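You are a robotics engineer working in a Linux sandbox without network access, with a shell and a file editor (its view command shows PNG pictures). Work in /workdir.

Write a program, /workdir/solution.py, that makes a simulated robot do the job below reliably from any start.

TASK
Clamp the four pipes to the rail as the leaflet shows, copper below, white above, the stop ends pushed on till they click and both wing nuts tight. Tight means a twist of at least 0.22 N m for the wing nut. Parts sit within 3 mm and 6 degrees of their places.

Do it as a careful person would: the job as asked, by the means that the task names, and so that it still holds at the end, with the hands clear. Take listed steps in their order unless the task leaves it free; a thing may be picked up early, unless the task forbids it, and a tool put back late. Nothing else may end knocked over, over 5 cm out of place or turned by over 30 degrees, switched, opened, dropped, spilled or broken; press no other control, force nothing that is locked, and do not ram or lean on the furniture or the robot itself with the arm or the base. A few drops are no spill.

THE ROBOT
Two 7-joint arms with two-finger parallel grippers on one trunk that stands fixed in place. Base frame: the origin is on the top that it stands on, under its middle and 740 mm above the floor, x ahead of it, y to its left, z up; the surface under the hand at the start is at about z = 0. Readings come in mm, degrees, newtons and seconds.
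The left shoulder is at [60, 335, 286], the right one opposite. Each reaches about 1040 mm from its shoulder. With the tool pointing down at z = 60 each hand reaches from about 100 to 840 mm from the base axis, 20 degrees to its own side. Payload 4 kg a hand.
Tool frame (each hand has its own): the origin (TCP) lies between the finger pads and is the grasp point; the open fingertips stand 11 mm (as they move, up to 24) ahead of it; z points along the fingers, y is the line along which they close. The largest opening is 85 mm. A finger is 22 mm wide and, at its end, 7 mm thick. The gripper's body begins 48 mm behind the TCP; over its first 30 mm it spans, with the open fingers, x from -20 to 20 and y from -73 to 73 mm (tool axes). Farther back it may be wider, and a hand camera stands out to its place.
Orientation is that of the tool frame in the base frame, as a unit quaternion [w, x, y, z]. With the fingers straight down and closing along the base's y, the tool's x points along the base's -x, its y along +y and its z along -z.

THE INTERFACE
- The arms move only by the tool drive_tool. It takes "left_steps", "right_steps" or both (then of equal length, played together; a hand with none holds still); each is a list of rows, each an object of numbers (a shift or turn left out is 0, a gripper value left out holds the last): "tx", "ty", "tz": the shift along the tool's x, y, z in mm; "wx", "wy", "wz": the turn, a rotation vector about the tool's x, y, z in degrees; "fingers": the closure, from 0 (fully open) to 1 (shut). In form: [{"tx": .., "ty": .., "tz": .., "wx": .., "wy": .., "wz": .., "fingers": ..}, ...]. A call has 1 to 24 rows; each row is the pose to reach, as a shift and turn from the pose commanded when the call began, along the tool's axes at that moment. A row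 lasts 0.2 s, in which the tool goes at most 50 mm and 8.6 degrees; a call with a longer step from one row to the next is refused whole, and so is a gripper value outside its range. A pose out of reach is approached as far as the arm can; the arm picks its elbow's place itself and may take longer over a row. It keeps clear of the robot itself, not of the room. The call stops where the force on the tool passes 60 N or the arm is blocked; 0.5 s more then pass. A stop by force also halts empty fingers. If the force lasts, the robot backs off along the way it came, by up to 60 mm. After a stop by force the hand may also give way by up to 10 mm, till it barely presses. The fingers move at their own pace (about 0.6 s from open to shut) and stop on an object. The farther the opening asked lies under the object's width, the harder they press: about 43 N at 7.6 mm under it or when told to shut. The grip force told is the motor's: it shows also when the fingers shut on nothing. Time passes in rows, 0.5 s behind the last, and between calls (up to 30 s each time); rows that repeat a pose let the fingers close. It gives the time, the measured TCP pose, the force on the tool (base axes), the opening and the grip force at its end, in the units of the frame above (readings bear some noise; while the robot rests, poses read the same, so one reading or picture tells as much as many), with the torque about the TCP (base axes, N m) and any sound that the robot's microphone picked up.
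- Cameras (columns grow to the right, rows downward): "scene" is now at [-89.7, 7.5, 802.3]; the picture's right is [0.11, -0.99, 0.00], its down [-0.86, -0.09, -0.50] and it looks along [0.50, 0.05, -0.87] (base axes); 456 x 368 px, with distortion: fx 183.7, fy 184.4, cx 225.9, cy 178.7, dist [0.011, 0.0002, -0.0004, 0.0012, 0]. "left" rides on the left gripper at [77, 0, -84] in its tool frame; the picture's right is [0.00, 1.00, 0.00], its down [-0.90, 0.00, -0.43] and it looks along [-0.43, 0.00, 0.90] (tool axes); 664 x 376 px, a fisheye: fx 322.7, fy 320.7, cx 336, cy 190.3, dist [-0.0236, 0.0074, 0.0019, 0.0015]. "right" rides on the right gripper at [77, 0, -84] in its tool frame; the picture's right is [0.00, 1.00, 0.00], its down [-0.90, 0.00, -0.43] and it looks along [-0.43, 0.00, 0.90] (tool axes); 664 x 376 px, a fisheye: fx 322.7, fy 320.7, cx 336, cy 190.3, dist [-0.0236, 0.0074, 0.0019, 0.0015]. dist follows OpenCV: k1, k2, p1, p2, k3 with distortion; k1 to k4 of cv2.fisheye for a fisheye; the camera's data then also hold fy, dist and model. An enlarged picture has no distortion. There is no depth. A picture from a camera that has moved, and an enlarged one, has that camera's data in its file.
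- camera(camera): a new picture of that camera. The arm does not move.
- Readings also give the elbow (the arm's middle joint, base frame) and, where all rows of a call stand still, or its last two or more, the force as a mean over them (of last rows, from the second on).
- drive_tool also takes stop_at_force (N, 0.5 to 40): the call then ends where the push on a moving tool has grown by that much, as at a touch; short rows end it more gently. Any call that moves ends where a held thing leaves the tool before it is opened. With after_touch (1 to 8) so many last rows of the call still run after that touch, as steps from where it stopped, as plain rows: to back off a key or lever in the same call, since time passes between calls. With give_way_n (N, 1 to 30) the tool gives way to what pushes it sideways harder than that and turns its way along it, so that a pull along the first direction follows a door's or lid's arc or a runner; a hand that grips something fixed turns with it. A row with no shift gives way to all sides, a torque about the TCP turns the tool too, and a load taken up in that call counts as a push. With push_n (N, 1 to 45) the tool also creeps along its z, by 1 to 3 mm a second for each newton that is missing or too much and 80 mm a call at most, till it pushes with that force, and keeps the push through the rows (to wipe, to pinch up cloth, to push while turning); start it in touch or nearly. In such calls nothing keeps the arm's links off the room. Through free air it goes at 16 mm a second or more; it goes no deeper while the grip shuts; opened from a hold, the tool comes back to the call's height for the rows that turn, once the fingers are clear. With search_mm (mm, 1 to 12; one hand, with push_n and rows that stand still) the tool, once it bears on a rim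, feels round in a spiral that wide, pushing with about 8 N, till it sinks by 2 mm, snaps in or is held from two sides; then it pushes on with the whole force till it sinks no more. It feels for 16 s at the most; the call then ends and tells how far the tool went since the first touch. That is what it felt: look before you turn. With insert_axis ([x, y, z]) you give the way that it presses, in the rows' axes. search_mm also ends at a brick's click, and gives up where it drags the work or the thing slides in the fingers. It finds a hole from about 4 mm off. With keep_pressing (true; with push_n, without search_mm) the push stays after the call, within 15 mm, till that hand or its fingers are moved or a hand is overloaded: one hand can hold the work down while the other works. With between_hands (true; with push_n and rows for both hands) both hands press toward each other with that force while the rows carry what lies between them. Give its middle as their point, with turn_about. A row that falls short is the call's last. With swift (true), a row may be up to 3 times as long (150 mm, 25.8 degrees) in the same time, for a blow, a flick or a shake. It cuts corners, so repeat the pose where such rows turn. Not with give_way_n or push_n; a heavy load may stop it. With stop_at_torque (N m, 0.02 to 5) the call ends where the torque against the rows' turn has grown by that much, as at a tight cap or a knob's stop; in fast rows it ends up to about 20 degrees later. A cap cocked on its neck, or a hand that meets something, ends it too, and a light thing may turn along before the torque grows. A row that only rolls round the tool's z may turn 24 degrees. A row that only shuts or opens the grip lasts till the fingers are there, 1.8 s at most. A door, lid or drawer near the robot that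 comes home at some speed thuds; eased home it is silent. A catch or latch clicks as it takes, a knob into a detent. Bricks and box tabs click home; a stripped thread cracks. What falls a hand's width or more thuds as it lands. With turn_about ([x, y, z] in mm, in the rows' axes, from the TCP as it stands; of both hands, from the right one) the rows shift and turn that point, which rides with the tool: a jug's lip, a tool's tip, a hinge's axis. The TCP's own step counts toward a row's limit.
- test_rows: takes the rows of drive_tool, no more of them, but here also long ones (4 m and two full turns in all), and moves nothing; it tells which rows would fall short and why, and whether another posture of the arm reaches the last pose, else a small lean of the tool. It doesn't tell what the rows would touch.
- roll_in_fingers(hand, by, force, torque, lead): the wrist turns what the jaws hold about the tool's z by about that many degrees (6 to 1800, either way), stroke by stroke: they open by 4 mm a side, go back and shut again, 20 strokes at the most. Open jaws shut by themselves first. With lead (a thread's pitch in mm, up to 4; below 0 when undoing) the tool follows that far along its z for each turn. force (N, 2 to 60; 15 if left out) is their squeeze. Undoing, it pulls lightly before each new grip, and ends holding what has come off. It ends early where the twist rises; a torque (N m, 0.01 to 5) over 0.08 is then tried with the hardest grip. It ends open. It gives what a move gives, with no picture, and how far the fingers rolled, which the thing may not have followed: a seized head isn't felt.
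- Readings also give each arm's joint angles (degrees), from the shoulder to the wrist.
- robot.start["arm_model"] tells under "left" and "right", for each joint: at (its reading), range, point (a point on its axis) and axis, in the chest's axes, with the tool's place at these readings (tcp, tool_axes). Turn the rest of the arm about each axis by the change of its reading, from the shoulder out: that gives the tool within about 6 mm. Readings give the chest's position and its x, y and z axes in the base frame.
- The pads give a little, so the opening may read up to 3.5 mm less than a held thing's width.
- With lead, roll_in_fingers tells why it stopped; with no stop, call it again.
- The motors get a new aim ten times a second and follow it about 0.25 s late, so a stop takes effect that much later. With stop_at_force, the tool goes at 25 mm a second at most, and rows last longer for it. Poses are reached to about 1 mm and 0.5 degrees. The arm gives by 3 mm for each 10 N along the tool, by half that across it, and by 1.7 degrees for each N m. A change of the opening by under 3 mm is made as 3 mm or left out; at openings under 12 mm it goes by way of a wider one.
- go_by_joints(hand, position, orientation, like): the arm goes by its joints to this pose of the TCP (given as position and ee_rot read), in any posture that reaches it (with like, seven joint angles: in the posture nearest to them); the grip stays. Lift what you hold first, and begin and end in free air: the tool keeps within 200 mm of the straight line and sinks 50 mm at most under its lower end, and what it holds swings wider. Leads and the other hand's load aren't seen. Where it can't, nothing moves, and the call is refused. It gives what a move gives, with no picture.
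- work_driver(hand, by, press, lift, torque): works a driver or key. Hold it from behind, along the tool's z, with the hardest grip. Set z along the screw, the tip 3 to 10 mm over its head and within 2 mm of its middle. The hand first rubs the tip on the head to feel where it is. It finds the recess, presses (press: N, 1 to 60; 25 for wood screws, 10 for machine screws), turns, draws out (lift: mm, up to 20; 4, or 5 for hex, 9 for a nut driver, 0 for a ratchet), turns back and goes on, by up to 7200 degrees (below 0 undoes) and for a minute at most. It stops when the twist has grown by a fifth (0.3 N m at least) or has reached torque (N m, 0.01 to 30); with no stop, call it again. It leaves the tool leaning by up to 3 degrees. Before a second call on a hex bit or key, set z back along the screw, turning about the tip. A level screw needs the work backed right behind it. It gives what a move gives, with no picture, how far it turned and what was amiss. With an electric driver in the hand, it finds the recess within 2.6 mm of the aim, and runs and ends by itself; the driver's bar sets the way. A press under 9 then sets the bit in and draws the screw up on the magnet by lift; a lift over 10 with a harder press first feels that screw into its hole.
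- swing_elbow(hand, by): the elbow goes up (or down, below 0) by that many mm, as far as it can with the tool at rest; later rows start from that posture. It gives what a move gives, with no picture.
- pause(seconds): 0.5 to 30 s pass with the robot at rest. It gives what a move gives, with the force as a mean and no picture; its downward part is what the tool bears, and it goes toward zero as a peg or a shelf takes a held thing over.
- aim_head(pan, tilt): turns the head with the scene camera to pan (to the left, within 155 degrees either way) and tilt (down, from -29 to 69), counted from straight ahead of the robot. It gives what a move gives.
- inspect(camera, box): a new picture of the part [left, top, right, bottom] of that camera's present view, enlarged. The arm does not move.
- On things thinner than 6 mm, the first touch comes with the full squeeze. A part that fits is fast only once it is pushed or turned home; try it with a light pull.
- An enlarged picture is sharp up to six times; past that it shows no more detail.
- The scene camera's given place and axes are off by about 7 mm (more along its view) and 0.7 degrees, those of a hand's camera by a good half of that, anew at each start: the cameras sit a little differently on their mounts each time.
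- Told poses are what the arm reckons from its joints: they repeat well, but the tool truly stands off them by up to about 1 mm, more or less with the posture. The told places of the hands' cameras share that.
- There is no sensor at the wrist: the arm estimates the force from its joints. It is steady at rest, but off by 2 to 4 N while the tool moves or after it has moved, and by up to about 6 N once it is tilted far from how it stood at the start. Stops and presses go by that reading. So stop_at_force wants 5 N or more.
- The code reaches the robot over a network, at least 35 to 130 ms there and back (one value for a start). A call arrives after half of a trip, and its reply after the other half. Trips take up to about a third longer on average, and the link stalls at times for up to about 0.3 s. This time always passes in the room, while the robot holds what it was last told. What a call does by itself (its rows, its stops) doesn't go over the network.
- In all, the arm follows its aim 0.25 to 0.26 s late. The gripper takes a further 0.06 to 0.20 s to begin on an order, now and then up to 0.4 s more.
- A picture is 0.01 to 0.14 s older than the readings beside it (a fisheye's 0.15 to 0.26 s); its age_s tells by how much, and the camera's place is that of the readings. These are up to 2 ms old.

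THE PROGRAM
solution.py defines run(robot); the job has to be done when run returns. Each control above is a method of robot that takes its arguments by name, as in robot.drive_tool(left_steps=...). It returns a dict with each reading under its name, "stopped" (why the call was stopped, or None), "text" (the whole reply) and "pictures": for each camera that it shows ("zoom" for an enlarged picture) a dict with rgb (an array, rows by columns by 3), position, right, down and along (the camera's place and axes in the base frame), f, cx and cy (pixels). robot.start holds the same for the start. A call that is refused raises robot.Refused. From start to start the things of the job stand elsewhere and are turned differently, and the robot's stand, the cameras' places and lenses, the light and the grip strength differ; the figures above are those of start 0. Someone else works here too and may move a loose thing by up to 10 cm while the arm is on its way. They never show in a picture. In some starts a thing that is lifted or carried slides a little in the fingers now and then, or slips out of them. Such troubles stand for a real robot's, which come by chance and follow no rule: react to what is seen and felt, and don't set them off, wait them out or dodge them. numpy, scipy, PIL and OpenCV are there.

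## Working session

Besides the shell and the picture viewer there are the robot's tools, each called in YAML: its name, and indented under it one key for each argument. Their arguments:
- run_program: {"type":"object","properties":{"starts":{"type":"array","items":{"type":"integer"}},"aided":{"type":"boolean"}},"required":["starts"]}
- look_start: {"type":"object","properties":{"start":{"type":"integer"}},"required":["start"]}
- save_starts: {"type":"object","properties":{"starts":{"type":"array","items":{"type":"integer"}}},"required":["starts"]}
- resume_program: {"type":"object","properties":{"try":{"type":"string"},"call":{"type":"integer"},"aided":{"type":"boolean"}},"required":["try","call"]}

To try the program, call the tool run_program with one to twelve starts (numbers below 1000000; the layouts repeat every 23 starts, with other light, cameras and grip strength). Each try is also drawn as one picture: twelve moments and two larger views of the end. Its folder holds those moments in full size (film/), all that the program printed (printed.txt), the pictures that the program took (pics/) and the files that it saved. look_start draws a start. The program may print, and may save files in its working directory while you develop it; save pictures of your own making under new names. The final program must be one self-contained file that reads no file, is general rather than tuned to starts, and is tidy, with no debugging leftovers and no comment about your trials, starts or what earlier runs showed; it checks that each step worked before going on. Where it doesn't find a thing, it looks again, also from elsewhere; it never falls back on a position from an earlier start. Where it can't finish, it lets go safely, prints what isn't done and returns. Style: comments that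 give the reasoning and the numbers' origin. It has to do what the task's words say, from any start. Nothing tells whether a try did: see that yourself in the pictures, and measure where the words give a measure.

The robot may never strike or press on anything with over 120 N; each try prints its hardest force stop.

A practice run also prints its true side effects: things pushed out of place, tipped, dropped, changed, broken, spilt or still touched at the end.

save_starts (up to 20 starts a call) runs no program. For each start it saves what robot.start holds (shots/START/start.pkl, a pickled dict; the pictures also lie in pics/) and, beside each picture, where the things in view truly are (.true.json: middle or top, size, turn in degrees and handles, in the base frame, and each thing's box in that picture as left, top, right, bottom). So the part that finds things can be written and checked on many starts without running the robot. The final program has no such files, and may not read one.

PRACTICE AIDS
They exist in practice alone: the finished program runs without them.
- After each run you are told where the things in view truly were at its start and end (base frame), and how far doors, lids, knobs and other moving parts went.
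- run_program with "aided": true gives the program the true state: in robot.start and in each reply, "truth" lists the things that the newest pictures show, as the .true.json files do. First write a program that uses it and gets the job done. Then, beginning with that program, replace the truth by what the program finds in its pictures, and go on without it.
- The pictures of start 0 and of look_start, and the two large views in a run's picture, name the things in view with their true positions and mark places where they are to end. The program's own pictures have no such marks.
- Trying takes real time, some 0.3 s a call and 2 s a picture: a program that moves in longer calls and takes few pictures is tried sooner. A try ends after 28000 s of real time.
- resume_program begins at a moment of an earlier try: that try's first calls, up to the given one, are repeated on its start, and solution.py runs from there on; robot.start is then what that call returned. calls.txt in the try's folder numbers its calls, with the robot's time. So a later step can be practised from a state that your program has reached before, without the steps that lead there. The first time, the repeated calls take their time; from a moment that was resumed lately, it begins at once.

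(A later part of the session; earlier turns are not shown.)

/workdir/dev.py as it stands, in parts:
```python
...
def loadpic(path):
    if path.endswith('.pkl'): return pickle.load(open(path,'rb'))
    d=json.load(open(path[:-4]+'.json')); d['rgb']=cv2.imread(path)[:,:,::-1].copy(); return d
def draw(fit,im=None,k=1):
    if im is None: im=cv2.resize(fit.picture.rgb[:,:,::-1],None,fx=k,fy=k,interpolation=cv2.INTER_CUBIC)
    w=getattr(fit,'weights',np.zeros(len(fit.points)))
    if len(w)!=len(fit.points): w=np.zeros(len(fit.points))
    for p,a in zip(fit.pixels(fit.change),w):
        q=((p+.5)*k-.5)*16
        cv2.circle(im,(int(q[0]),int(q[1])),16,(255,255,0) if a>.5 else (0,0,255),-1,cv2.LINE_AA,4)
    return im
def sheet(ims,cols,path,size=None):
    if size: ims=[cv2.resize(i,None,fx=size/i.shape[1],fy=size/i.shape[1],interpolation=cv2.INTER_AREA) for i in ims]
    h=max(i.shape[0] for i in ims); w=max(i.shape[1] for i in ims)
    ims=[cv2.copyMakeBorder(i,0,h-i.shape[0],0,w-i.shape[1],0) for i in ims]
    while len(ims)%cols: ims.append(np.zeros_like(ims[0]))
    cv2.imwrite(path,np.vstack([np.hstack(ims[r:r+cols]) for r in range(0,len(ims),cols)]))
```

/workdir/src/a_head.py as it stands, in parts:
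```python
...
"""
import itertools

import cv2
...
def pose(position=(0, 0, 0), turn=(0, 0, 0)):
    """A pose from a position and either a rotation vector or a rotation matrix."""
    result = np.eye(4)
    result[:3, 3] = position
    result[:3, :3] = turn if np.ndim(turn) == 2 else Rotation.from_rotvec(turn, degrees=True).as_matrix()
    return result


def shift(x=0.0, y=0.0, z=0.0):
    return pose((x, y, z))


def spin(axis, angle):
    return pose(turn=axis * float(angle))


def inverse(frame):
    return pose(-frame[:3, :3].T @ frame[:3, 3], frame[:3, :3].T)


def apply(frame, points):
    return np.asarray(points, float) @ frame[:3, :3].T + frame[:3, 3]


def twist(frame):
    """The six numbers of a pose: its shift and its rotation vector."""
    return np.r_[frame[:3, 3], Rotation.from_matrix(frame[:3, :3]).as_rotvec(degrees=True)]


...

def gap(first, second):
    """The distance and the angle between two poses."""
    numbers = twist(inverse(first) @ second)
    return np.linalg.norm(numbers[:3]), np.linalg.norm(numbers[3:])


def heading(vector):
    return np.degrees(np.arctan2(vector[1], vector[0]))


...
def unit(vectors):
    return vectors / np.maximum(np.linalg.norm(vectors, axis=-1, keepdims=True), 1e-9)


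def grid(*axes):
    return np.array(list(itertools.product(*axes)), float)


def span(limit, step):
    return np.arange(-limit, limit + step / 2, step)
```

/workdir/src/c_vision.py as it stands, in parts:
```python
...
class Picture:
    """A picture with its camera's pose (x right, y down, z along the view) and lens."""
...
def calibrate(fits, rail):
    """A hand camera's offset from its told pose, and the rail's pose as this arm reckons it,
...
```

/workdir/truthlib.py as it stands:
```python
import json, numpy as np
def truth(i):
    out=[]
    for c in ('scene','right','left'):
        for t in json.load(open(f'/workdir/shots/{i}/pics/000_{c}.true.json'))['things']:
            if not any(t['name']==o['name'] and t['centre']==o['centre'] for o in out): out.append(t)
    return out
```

View /workdir/pics/m1.png

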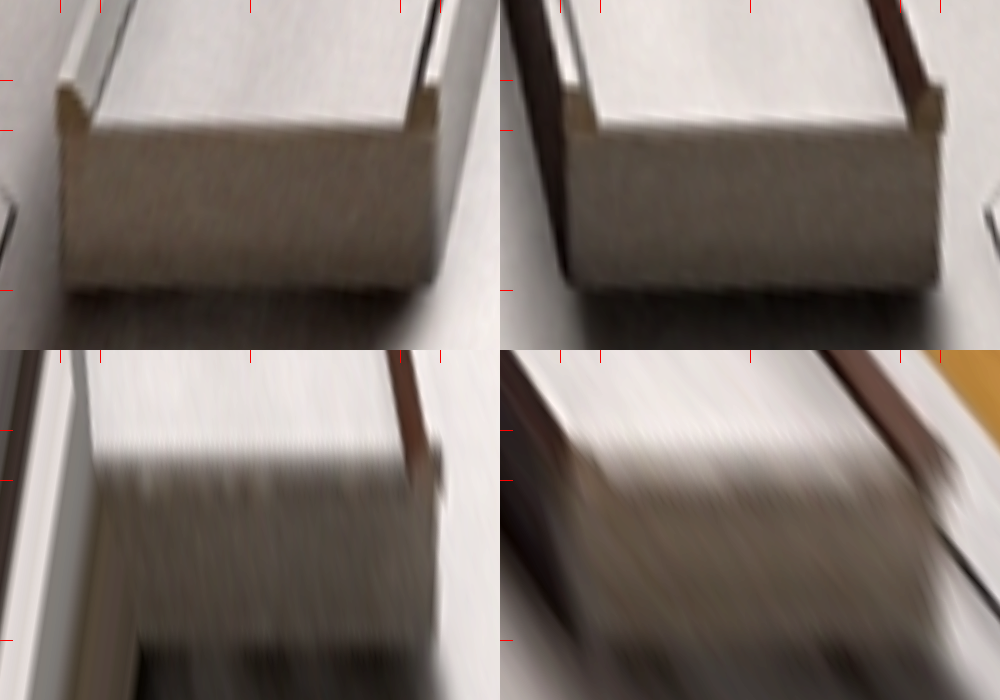

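```bash
cd /workdir
python - <<'E'
import re
s=open('src/a_head.py').read()
s=s.replace("import itertools\n","import functools\nfrom collections import namedtuple\n")
s=s.replace('''    return np.array(list(itertools.product(*axes)), float)''','''    """Every combination of the values given for each axis, one a row."""
    return np.stack(np.meshgrid(*axes, indexing="ij"), -1).reshape(-1, len(axes)).astype(float)''')
s=s.replace('''def gap(first''','''def level(frame):
    """The pose with the same origin and heading whose z points straight up."""
    return pose(frame[:3, 3], Z * (heading(frame[:3, 0]) if abs(frame[2, 0]) < 0.7 else heading(frame[:3, 1])))


def gap(first''')
open('src/a_head.py','w').write(s)
E
cat > src/b_models.py <<'E'
# ------------------------------------------------------------------------------ models

def line_samples(start, end, spacing):
    """Points and tangents along an edge; its very ends belong to two edges and are left out."""
    count = max(1, round(np.linalg.norm(end - start) / spacing))
    shares = (np.arange(count)[:, None] + 0.5) / count
    return np.c_[start + shares * (end - start), np.tile(unit(end - start), (count, 1))]


def circle_samples(radius, height, spacing):
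    angles = np.linspace(0, 2 * np.pi, max(12, round(2 * np.pi * radius / spacing)), endpoint=False)
    cos, sin = np.cos(angles), np.sin(angles)
    return np.c_[radius * cos, radius * sin, 0 * cos + height, -sin, cos, 0 * cos]


def moved_samples(frame, samples):
    return np.c_[apply(frame, samples[:, :3]), samples[:, 3:] @ frame[:3, :3].T]


class Solid:
    """A body that lies between the corners `low` and `high` of its own frame."""

    def __init__(self, low, high, frame):
        self.low, self.high, self.frame = np.array(low, float), np.array(high, float), frame

    def overshoot(self, points):
        return np.maximum(self.low - points, points - self.high)

    def distance(self, points):
        """How far the points lie outside the bounds; negative inside."""
        overshoot = self.overshoot(points)
        return np.linalg.norm(np.maximum(overshoot, 0), axis=1) + np.minimum(overshoot.max(1), 0)

    def skin(self, spacing):
        points = grid(*[np.linspace(a, b, int((b - a) / spacing) + 2) for a, b in zip(self.low, self.high)])
        return points[((points == self.low) | (points == self.high)).any(1)]


class Prism(Solid):
    """An outline in the xy plane of a frame, drawn out along z."""

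    def __init__(self, outline, bottom, top, frame=np.eye(4)):
        self.outline = np.array(outline, float)
        super().__init__([*self.outline.min(0), bottom], [*self.outline.max(0), top], frame)

    def loops(self):
        return [np.c_[self.outline, np.full(len(self.outline), z)] for z in (self.low[2], self.high[2])]

    def contains(self, points):
        """Even-odd rule: a ray along x from an inner point crosses the outline an odd number of times."""
        x, y = points[..., 0], points[..., 1]
        inside = np.zeros(x.shape, bool)
        for (x0, y0), (x1, y1) in zip(self.outline, np.roll(self.outline, 1, 0)):
            if y0 != y1:
                inside ^= ((y0 > y) != (y1 > y)) & (x < x0 + (y - y0) * (x1 - x0) / (y1 - y0))
        return inside

    def edges(self, eye, spacing):
        bottom, top = self.loops()
        sides = unit(np.roll(self.outline, -1, 0) - self.outline)
        sharp = (sides * np.roll(sides, 1, 0)).sum(1) < np.cos(np.radians(30))
        lines = [pair for loop in (bottom, top) for pair in zip(loop, np.roll(loop, -1, 0))]
        lines += zip(bottom[sharp], top[sharp])
        return np.vstack([line_samples(start, end, spacing) for start, end in lines])


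class Lathe(Solid):
    """A round body about the z axis of a frame, from pairs of height and radius."""

    def __init__(self, profile, frame=np.eye(4)):
        self.profile = np.array(profile, float)
        self.radius = self.profile[:, 1].max()
        super().__init__([-self.radius, -self.radius, profile[0][0]], [self.radius, self.radius, profile[-1][0]], frame)

    def overshoot(self, points):
        return np.c_[np.hypot(points[:, 0], points[:, 1]) - self.radius, super().overshoot(points)[:, 2]]

    def skin(self, spacing):
        points = super().skin(spacing)
        points[:, :2] /= np.maximum(np.hypot(points[:, :1], points[:, 1:2]) / self.radius, 1)
        return points

    def loops(self):
        return [circle_samples(radius, height, radius / 3)[:, :3] for height, radius in self.profile]

    def contains(self, points):
        return np.hypot(points[..., 0], points[..., 1]) < np.interp(points[..., 2], *self.profile.T) - 0.2

    def edges(self, eye, spacing):
        """The circles of the profile, and the lines where the view grazes its straight stretches."""
        found = [circle_samples(radius, height, spacing) for height, radius in self.profile]
        distance = np.hypot(eye[0], eye[1])
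        for (z0, r0), (z1, r1) in zip(self.profile, self.profile[1:]):
            if r0 == r1 and distance > r0:
                for side in (-1, 1):
                    angle = np.arctan2(eye[1], eye[0]) + side * np.arccos(r0 / distance)
                    foot = r0 * np.array([np.cos(angle), np.sin(angle), 0])
                    found.append(line_samples(foot + z0 * Z, foot + z1 * Z, spacing))
        return np.vstack(found)


def rectangle(x0, x1, y0, y1):
    return [(x0, y0), (x1, y0), (x1, y1), (x0, y1)]


def block(x0, x1, y0, y1, z0, z1, frame=np.eye(4)):
    return Prism(rectangle(x0, x1, y0, y1), z0, z1, frame)


def post(radius, bottom, top, frame=np.eye(4)):
    return Lathe([(bottom, radius), (top, radius)], frame)


class Model:
    """Solids, and marks on them (holes, printed lines) as points with tangents."""

    def __init__(self, solids, marks=(), spacing=2.0):
        self.solids, self.marks, self.spacing = solids, list(marks), spacing
        self.corners = [apply(solid.frame, np.vstack(solid.loops())) for solid in solids]
        self.points = np.vstack(self.corners)
        self.radius = np.linalg.norm(self.points, axis=1).max()

    @functools.cached_property
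    def skins(self):
        """Points on each solid's surface, closer together on small solids, which get into tight places."""
        return [apply(solid.frame, solid.skin(max(5, np.median(solid.high - solid.low) / 7))) for solid in self.solids]

    def edges(self, eye):
        return np.vstack(self.marks + [
            moved_samples(solid.frame, solid.edges(apply(inverse(solid.frame), eye), self.spacing))
            for solid in self.solids])

    def hides(self, points, eye):
        """Which points the solids hide from the eye: each ray is probed where it crosses a solid's bounds."""
        hidden = np.zeros(len(points), bool)
        for solid in self.solids:
            back = inverse(solid.frame)
            origins = apply(back, points)
            rays = apply(back, eye) - origins
            rays[np.abs(rays) < 1e-9] = 1e-9
            # The bounds are drawn in a little, so that a solid doesn't hide its own edges.
            bounds = np.stack([solid.low + 0.15 - origins, solid.high - 0.15 - origins]) / rays
            enter = np.maximum(bounds.min(0).max(1), 0.6 / np.linalg.norm(rays, axis=1))
            leave = np.minimum(bounds.max(0).min(1), 1)
            hit = np.flatnonzero((enter < leave) & ~hidden)
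            if len(hit):
                shares = enter[hit, None] + (leave - enter)[hit, None] * np.linspace(0.02, 0.98, 16)
                hidden[hit] = solid.contains(origins[hit, None] + shares[..., None] * rays[hit, None]).any(1)
        return hidden


Body = namedtuple("Body", "model pose")
AMPLE = 30.0    # a clearance beyond this is not told apart from it


def clearance(points, bodies):
    """The least distance from the points to the bodies and the table."""
    least = min(AMPLE, points[:, 2].min())
    for model, place in bodies:
        near = points[np.linalg.norm(points - place[:3, 3], axis=1) < model.radius + AMPLE]
        if len(near):
            least = min(least, *[solid.distance(apply(inverse(place @ solid.frame), near)).min()
                                 for solid in model.solids])
    return least


# ------------------------------------------------------------------------------- parts

# Sizes were measured in calibrated close-ups. A part's frame lies in its middle, with x along its
# length and z up. The rail's frame has x along its arrow and lies on the table under the plate's
# middle; the leaflet's view from above centres the pipes on it.
STUD_X, STUD_TOP, CHANNEL_Z = 85.0, 118.0, 22.0
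PIPE_Y, PIPE_RADIUS, PIPE_END = 25.0, 11.0, 140.0
UPRIGHT = spin(X, 90)       # for an outline that is drawn in x and z
ALONG_X = spin(Y, 90)       # for a round body about x
LABEL = np.array([(x, y, 6.0) for x, y in rectangle(5, 55, -67, -37)])
WING = np.array([(8, -10), (12, -9), (21, 0.3), (21, 9), (15, 11), (8.5, 0)])


def grooved_side(height):
    """One long side of a clamp's outline, with a half-round groove for each pipe."""
    angles = np.radians(np.linspace(0, 180, 9))
    grooves = [(x + PIPE_RADIUS * np.cos(a), height - PIPE_RADIUS * np.sin(a))
               for x in (PIPE_Y, -PIPE_Y) for a in angles]
    return np.array([(47, height)] + grooves + [(-47, height)])


def plate_model(outline):
    """A clamp or a cover: 30 mm wide, with a hole for the stud."""
    prism = Prism(outline, -15, 15, UPRIGHT)
    return Model([prism], [circle_samples(5, z, 1.2) for z in (prism.low[1], prism.high[1])])


def rail_model():
    lip = np.array([(19, 6), (19, 26.3), (17.3, 26.3), (15.8, CHANNEL_Z)])
    solids = [block(-125, 125, -70, 70, 0, 6)]
    for x in (-STUD_X, STUD_X):
        solids.append(Prism(np.r_[lip, lip[::-1] * (-1, 1)], -60, 60, shift(x) @ UPRIGHT))
        solids.append(Lathe([(CHANNEL_Z, 4), (STUD_TOP - 1, 4), (STUD_TOP, 3.1)], shift(x)))
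    return Model(solids, [line_samples(a, b, 1.5) for a, b in zip(LABEL, np.roll(LABEL, 1, 0))], 3.0)


class Kind:
    """What is known of one sort of thing.

    rests: the ways in which it can lie, as pairs of a turn and the height of what it lies on.
    twins: the turns that leave it looking the same.
    widths: its width along each of its axes on which the fingers may close.
    dip: how far below its middle the fingertips reach when it is gripped to be fitted.
    offsets, pitches: where along it, and with what lean, it may be gripped for that; best first.
    yellow: the corners of a yellow patch, which tells its ends apart.
    """

    def __init__(self, name, colour, model, rests, twins=(), widths=None, dip=0, offsets=(0,),
                 pitches=(0,), yellow=None, is_round=False):
        self.name, self.colour, self.model, self.twins = name, colour, model, [np.eye(4), *twins]
        self.rests = [shift(z=floor - apply(turn, model.points)[:, 2].min()) @ turn for turn, floor in rests]
        self.widths, self.dip, self.offsets, self.pitches = widths, dip, offsets, pitches
        self.yellow, self.is_round = yellow, is_round


FLAT, ON_SIDE, ON_END = np.eye(4), spin(X, 90), spin(Y, 90)
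OVER, ABOUT = spin(X, 180), spin(Z, 180)
RACK_TOP = 14.0     # the wooden rack under the pipes and the batten under the covers
LEANS = (0, -15, 15, -30, 30)
PIPE_MODEL = Model([post(13.5, -PIPE_END, -110, ALONG_X), post(PIPE_RADIUS, -110, PIPE_END, ALONG_X)], spacing=2.5)

RAIL = Kind("rail", "grey", rail_model(), [(FLAT, 0)], yellow=LABEL)
GREEN = Kind("green clamp half", "green", plate_model(np.r_[grooved_side(10), [(-47, -10), (47, -10)]]),
             [(FLAT, 0), (OVER, 0), (ON_SIDE, 0), (ON_END, 0)], [ABOUT], {1: 30, 2: 20}, 3, (0, -33, 33), LEANS)
BLACK = Kind("black clamp", "dark", plate_model(np.r_[grooved_side(22), -grooved_side(22)]),
             [(FLAT, 0), (ON_SIDE, 0), (ON_END, 0)], [ABOUT, OVER, ABOUT @ OVER], {1: 30, 2: 44}, 0, (0,), LEANS)
COVER = Kind("cover", "light", plate_model(rectangle(-45, 45, -2, 2)),
             [(FLAT, RACK_TOP), (FLAT, 0)], [ABOUT, OVER, ABOUT @ OVER], {1: 30}, 1.5, (0,), LEANS)
COPPER, WHITE = (
    Kind(name, colour, PIPE_MODEL, [(FLAT, RACK_TOP - 2.5), (spin(Y, 0.57), 0)], [], {1: 22}, 11, (0, 15, -15, 30, -30),
         LEANS, PIPE_MODEL.corners[0], True) for name, colour in (("copper pipe", "copper"), ("white pipe", "light")))
STOP_END = Kind("stop end", "grey", Model([Lathe([(-14, 15), (11, 15), (14, 12)], ALONG_X)],
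                                          [moved_samples(ALONG_X, circle_samples(11.5, -14, 1.5))], 1.5),
                [(spin(Y, -90), 0), (FLAT, 0), (ON_END, 0)], [OVER], {1: 30}, 11, (1,), (-18,), is_round=True)
NUT = Kind("wing nut", "grey",
           Model([post(9, -11, 0)] + [Prism(WING * (side, 1), -2.5, 2.5, UPRIGHT) for side in (-1, 1)],
                 [circle_samples(4, z, 1.2) for z in (-11, 0)], 1.2),
           [(ON_SIDE, 0), (FLAT, 0), (OVER, 0)], [ABOUT], {0: 42, 1: 18}, 8)


E
cat > build.sh <<'E'
#!/bin/sh
# build.sh [extra file appended]
cd /workdir; cat src/*.py $1 > solution.py; python -m py_compile solution.py && wc -l solution.py
E
chmod +x build.sh
cat > t.py <<'E'
from dev import *
import time
c,r=pickle.load(open('cal0R.pkl','rb'))
fits=[]
for k in range(5):
    p=Picture(loadpic(f'runs/005_start0/rail{k}.pkl'),c)
    fits.append(Fit(p,RAIL.model,r,r,[8,8,6,1,1,2])); print(fits[-1].support,fits[-1].change)
c,r=calibrate(fits,r); print(twist(c),twist(r)); pickle.dump((c,r),open('cal0R.pkl','wb'))
from truthlib import truth
for t in truth(0): print(t['name'],t['centre'],t['yaw'],t['tilt'],t['size'])
E
python t.py; ls runs/005_start0/*.pkl | xargs -n1 basename | tr '\n' ' '
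```

```text
0.8674411 [ 0.27 -0.14  0.46  0.01  0.06 -0.01]
0.8736504 [-0.2   0.11  0.58  0.03  0.14 -0.02]
0.8891659 [ 0.19  0.14  0.31  0.08 -0.01 -0.02]
0.8649922 [ 0.04  0.29  0.33  0.22  0.01 -0.  ]
0.7771006 [ 0.16  0.04 -0.04  0.12 -0.05  0.04]
[-1.25 -3.21  7.84  0.28 -0.56 -0.22] [416.77 -76.99   0.1    0.     0.   135.21]
green clamp half [205.0, 333.0, 10.0] 32.0 0 [30.0, 94.0, 20.0]
black middle clamp [217.0, -49.0, 22.0] 135.0 0 [30.0, 94.0, 44.0]
green clamp half [130.0, 1.0, 10.0] 160.0 180 [30.0, 94.0, 20.0]
clamp cover plate [318.0, 222.0, 16.0] 112.0 0 [30.0, 90.0, 4.0]
green clamp half [233.0, 76.0, 10.0] 139.0 0 [30.0, 94.0, 20.0]
black middle clamp [279.0, -191.0, 22.0] 153.0 0 [30.0, 94.0, 44.0]
green clamp half [107.0, 99.0, 10.0] 121.0 180 [30.0, 94.0, 20.0]
clamp cover plate [293.0, 285.0, 16.0] 112.0 0 [30.0, 90.0, 4.0]
copper pipe length [592.0, -220.0, 25.0] 161.0 90 [27.0, 27.0, 280.0]
copper pipe length [649.0, -239.0, 25.0] 161.0 90 [27.0, 27.0, 280.0]
white pipe length [706.0, -259.0, 25.0] 161.0 90 [27.0, 27.0, 280.0]
white pipe length [762.0, -278.0, 25.0] 161.0 90 [27.0, 27.0, 280.0]
wing nut [456.0, 177.0, 9.0] 128.0 90 [42.0, 18.0, 22.0]
wing nut [532.0, -48.0, 9.0] 58.0 90 [42.0, 18.0, 22.0]
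pipe stop end [437.0, 79.0, 14.0] -179.0 0 [30.0, 30.0, 28.0]
pipe stop end [542.0, 88.0, 14.0] 120.0 0 [30.0, 30.0, 28.0]
above.pkl cap0.pkl cap1.pkl cover0.pkl cover1.pkl full0.pkl full1.pkl full2.pkl full3.pkl full4.pkl green0.pkl green1.pkl gtop0.pkl gtop1.pkl nut0.pkl nut1.pkl p9.pkl r1.pkl r2.pkl rail0.pkl rail1.pkl rail2.pkl rail3.pkl rail4.pkl 
```

```bash
cd /workdir; cat > t.py <<'E'
from dev import *
ims=[]
def go(name,kind,rest,x,y,yaw,run='005'):
    p=Picture(loadpic(f'runs/{run}_start0/{name}.pkl'))
    g=pose((x,y,0),Z*yaw)@kind.rests[rest]
    best=None
    for dy in (0,180):
        gg=g@np.eye(4); gg=pose((x,y,0),Z*(yaw+dy))@kind.rests[rest]
        f=Fit(p,kind.model,gg,shift(*gg[:3,3]),[8,8,6,2,2,5] if kind is not NUT else [8,8,6,10,10,10],trials=grid(span(9,1.5),span(9,1.5),[-6,0,6],[0],[0],[-3,0,3]))
        if best is None or f.support>best.support: best=f
    print(name,best.support,best.change,best.scale); ims.append(draw(best))
go('nut0',NUT,0,456,177,128); go('nut1',NUT,0,456,177,128)
go('cap0',STOP_END,0,437,79,0); go('cap1',STOP_END,0,437,79,0)
go('cover0',COVER,0,318,222,22); go('cover1',COVER,0,318,222,22)
go('green0',GREEN,0,233,76,49); go('green1',GREEN,0,233,76,49)
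go('gtop0',GREEN,1,107,99,31)
sheet(ims,3,'pics/m1.png')
E
python t.py
```

```text
nut0 0.90551907 [-0.1   0.99 -3.16  1.34  1.04 -0.24] 8.34980533058365
nut1 0.8917273 [-0.09  1.12 -3.14  1.17  0.87 -0.34] 8.349520686164869
cap0 0.8789754 [ 0.24  2.35  0.46  0.25  0.11 -0.01] 8.437997058613302
cap1 0.90144897 [ 0.12  2.43  0.05  0.14  0.08 -0.01] 8.48541936926233
cover0 0.8802083 [ 0.6   1.29 -0.83 -1.27  0.03 -0.16] 4.1919676808904285
cover1 0.98578197 [ 1.24  0.94 -1.64 -1.1   0.37 -0.25] 4.219385468965709
green0 0.92441475 [-0.41  1.54 -0.85 -0.75 -0.06  0.45] 4.327980232962865
green1 0.972549 [ 0.87  0.63 -2.43 -0.52  0.48  0.46] 4.388944186108445
gtop0 0.95566505 [ 0.12  1.7  -0.79 -1.94 -0.83  0.23] 4.3133469279171806
```

View /workdir/pics/m1.png

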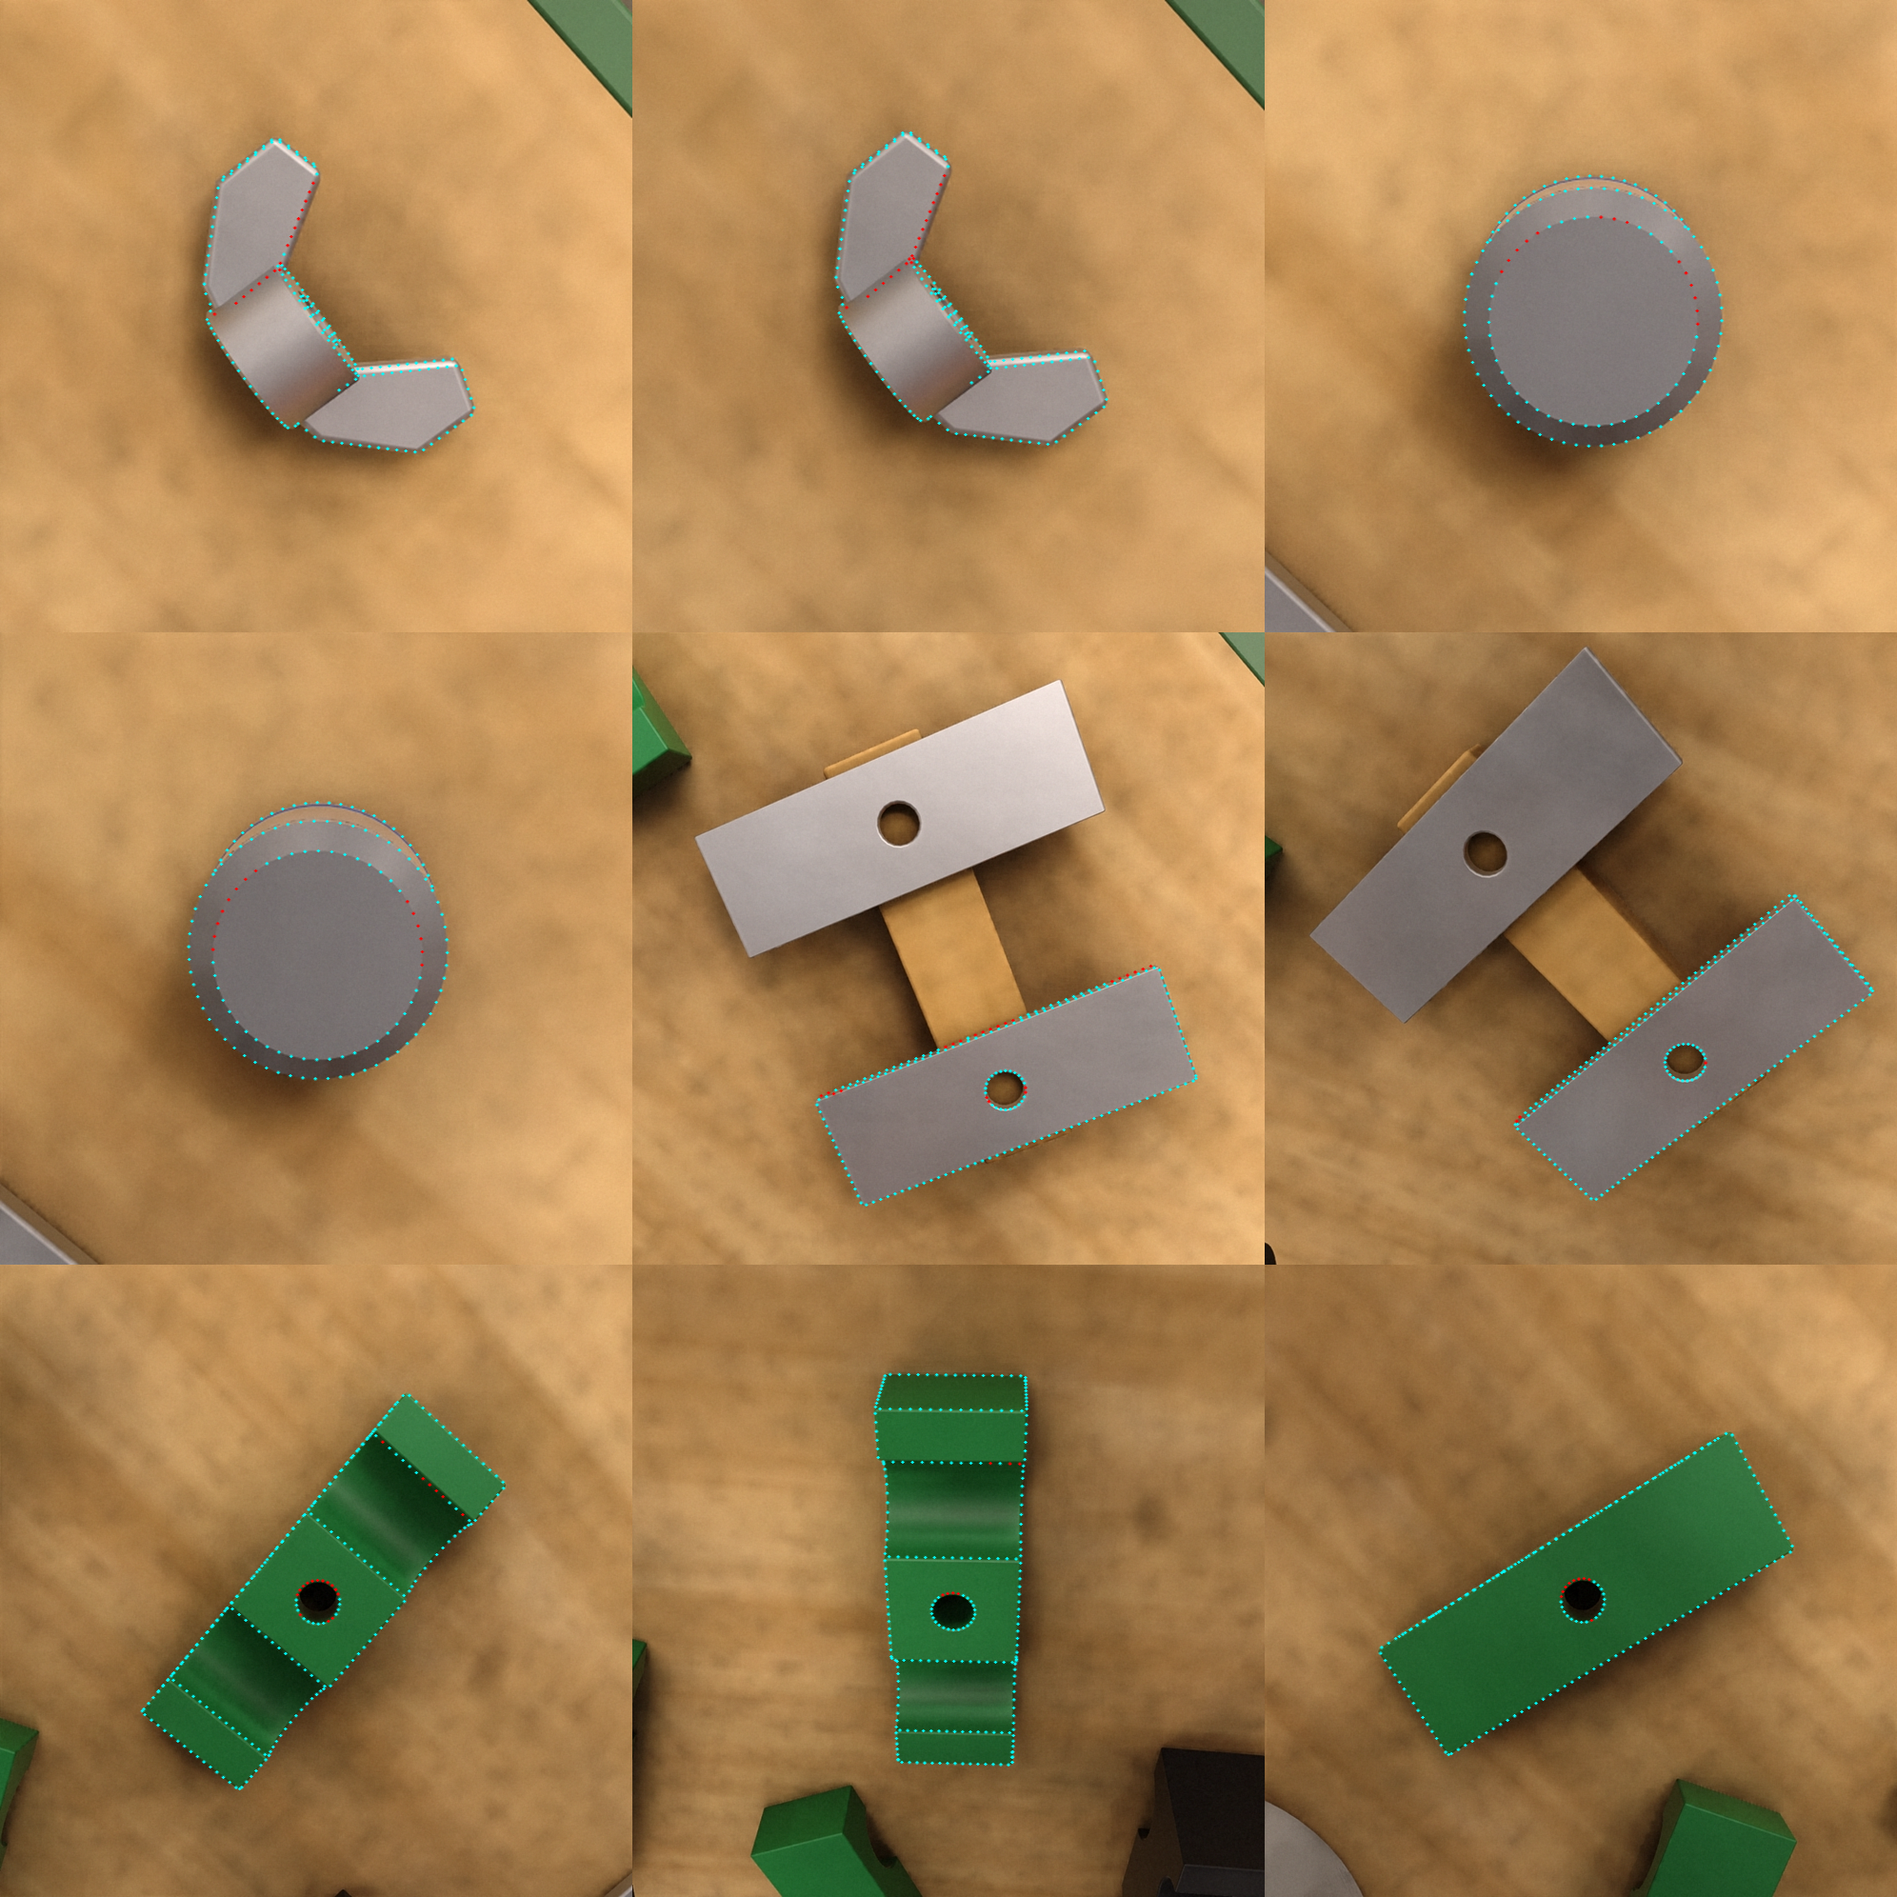

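```bash
cd /workdir; sed -i 's/circle_samples(5, z, 1.2) for z in (prism/circle_samples(4.6, z, 1.2) for z in (prism/' src/b_models.py; cat > t.py <<'E'
from dev import *
for n in ('full0','rail0','nut0','cover1','green1'):
    d=loadpic(f'runs/005_start0/{n}.pkl'); print(n,{k:(v if k!='rgb' else v.shape) for k,v in d.items()})
E
python t.py; sed -n 1,12p runs/005_start0/calls.txt | cut -c1-250; cat e1.py | head -30; ls -la --time-style=full-iso runs/011_start0/pics | sed -n '4p;$p'; tail -1 runs/011_start0/calls.txt | cut -c1-200
```

```text
full0 {'position': array([414.9, -40.5, 421.4]), 'right': array([ 0.77, -0.64, -0.  ]), 'down': array([-0.63, -0.75,  0.18]), 'along': array([-0.12, -0.14, -0.98]), 'f': 322.7, 'cx': 336.0, 'cy': 190.3, 'fy': 320.7, 'dist': array([-0.02,  0.01,  0.  ,  0.  ]), 'model': 'fisheye', 'age_s': 0.246, 'rgb': (376, 664, 3)}
rail0 {'position': array([414.9, -40.5, 421.4]), 'right': array([ 0.77, -0.64, -0.  ]), 'down': array([-0.63, -0.75,  0.18]), 'along': array([-0.12, -0.14, -0.98]), 'f': 722.5, 'cx': 328.8, 'cy': 459.7, 'age_s': 0.246, 'rgb': (664, 664, 3)}
nut0 {'position': array([452.9, 206. , 228.7]), 'right': array([1.  , 0.02, 0.  ]), 'down': array([ 0.02, -0.96,  0.27]), 'along': array([ 0.01, -0.27, -0.96]), 'f': 1850.8, 'cx': 319.5, 'cy': 613.4, 'age_s': 0.228, 'rgb': (664, 664, 3)}
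cover1 {'position': array([347.8, 315.3, 219.6]), 'right': array([ 0.93, -0.35, -0.06]), 'down': array([-0.29, -0.84,  0.47]), 'along': array([-0.21, -0.42, -0.88]), 'f': 953.3, 'cx': 364.0, 'cy': 490.5, 'age_s': 0.219, 'rgb': (664, 664, 3)}
green1 {'position': array([316.7, 158.7, 193.9]), 'right': array([ 0.76, -0.65, -0.03]), 'down': array([-0.48, -0.6 ,  0.64]), 'along': array([-0.44, -0.47, -0.77]), 'f': 958.2, 'cx': 353.5, 'cy': 476.5, 'age_s': 0.213, 'rgb': (664, 664, 3)}
1 3.6 s drive_tool
2 7.4 s drive_tool
3 8.9 s drive_tool
4 10.0 s pause
5 10.1 s camera
6 10.2 s inspect
7 12.7 s drive_tool
8 13.8 s pause
9 13.8 s camera
10 13.9 s inspect
11 16.9 s drive_tool
12 19.5 s drive_tool
def run(robot):
    x=Y(robot); h='left'
    def turn(d,dz,**kw):
        n=int(np.ceil(abs(d)/kw.pop('per',22.5)))
        rows=[dict(wz=d*i/n,tz=dz*i/n) for i in range(1,n+1)]
        rows+=[rows[-1]]*kw.pop('hold',0)
        r=x.last=robot.drive_tool(left_steps=rows,**kw)
        pm,Rm=x.meas(h); yaw=np.degrees(np.arctan2(-Rm[0,1],Rm[1,1]))
        if d>0: print(d,r['time_s'],pm,round(yaw,1),r['left_wrist_force'],r['left_moment'][2],r['left_width'],r['left_joint angles'][6],(r['stopped'] or '')[:17],r.get('heard'))
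        return r
    for k in range(13):
        x.grip(h,56); turn(-180,0); x.grip(h,0)
        r=turn(180,0.625,stop_at_torque=0.5)
        if r['stopped']: break
    x.zoom(h,[230,110,440,320],'end')
    for k in range(16):
        r=turn(2.5,0,hold=3)
        if r.get('heard'): break
    x.zoom(h,[230,110,440,320],'end2')
-rw-r--r-- 1 agent agent    197 1970-01-01 00:00:00.000000000 +0000 169_zoom.json
-rw-r--r-- 1 agent agent 592931 1970-01-01 00:00:00.000000000 +0000 313_zoom.png
268 408.4 s inspect
```

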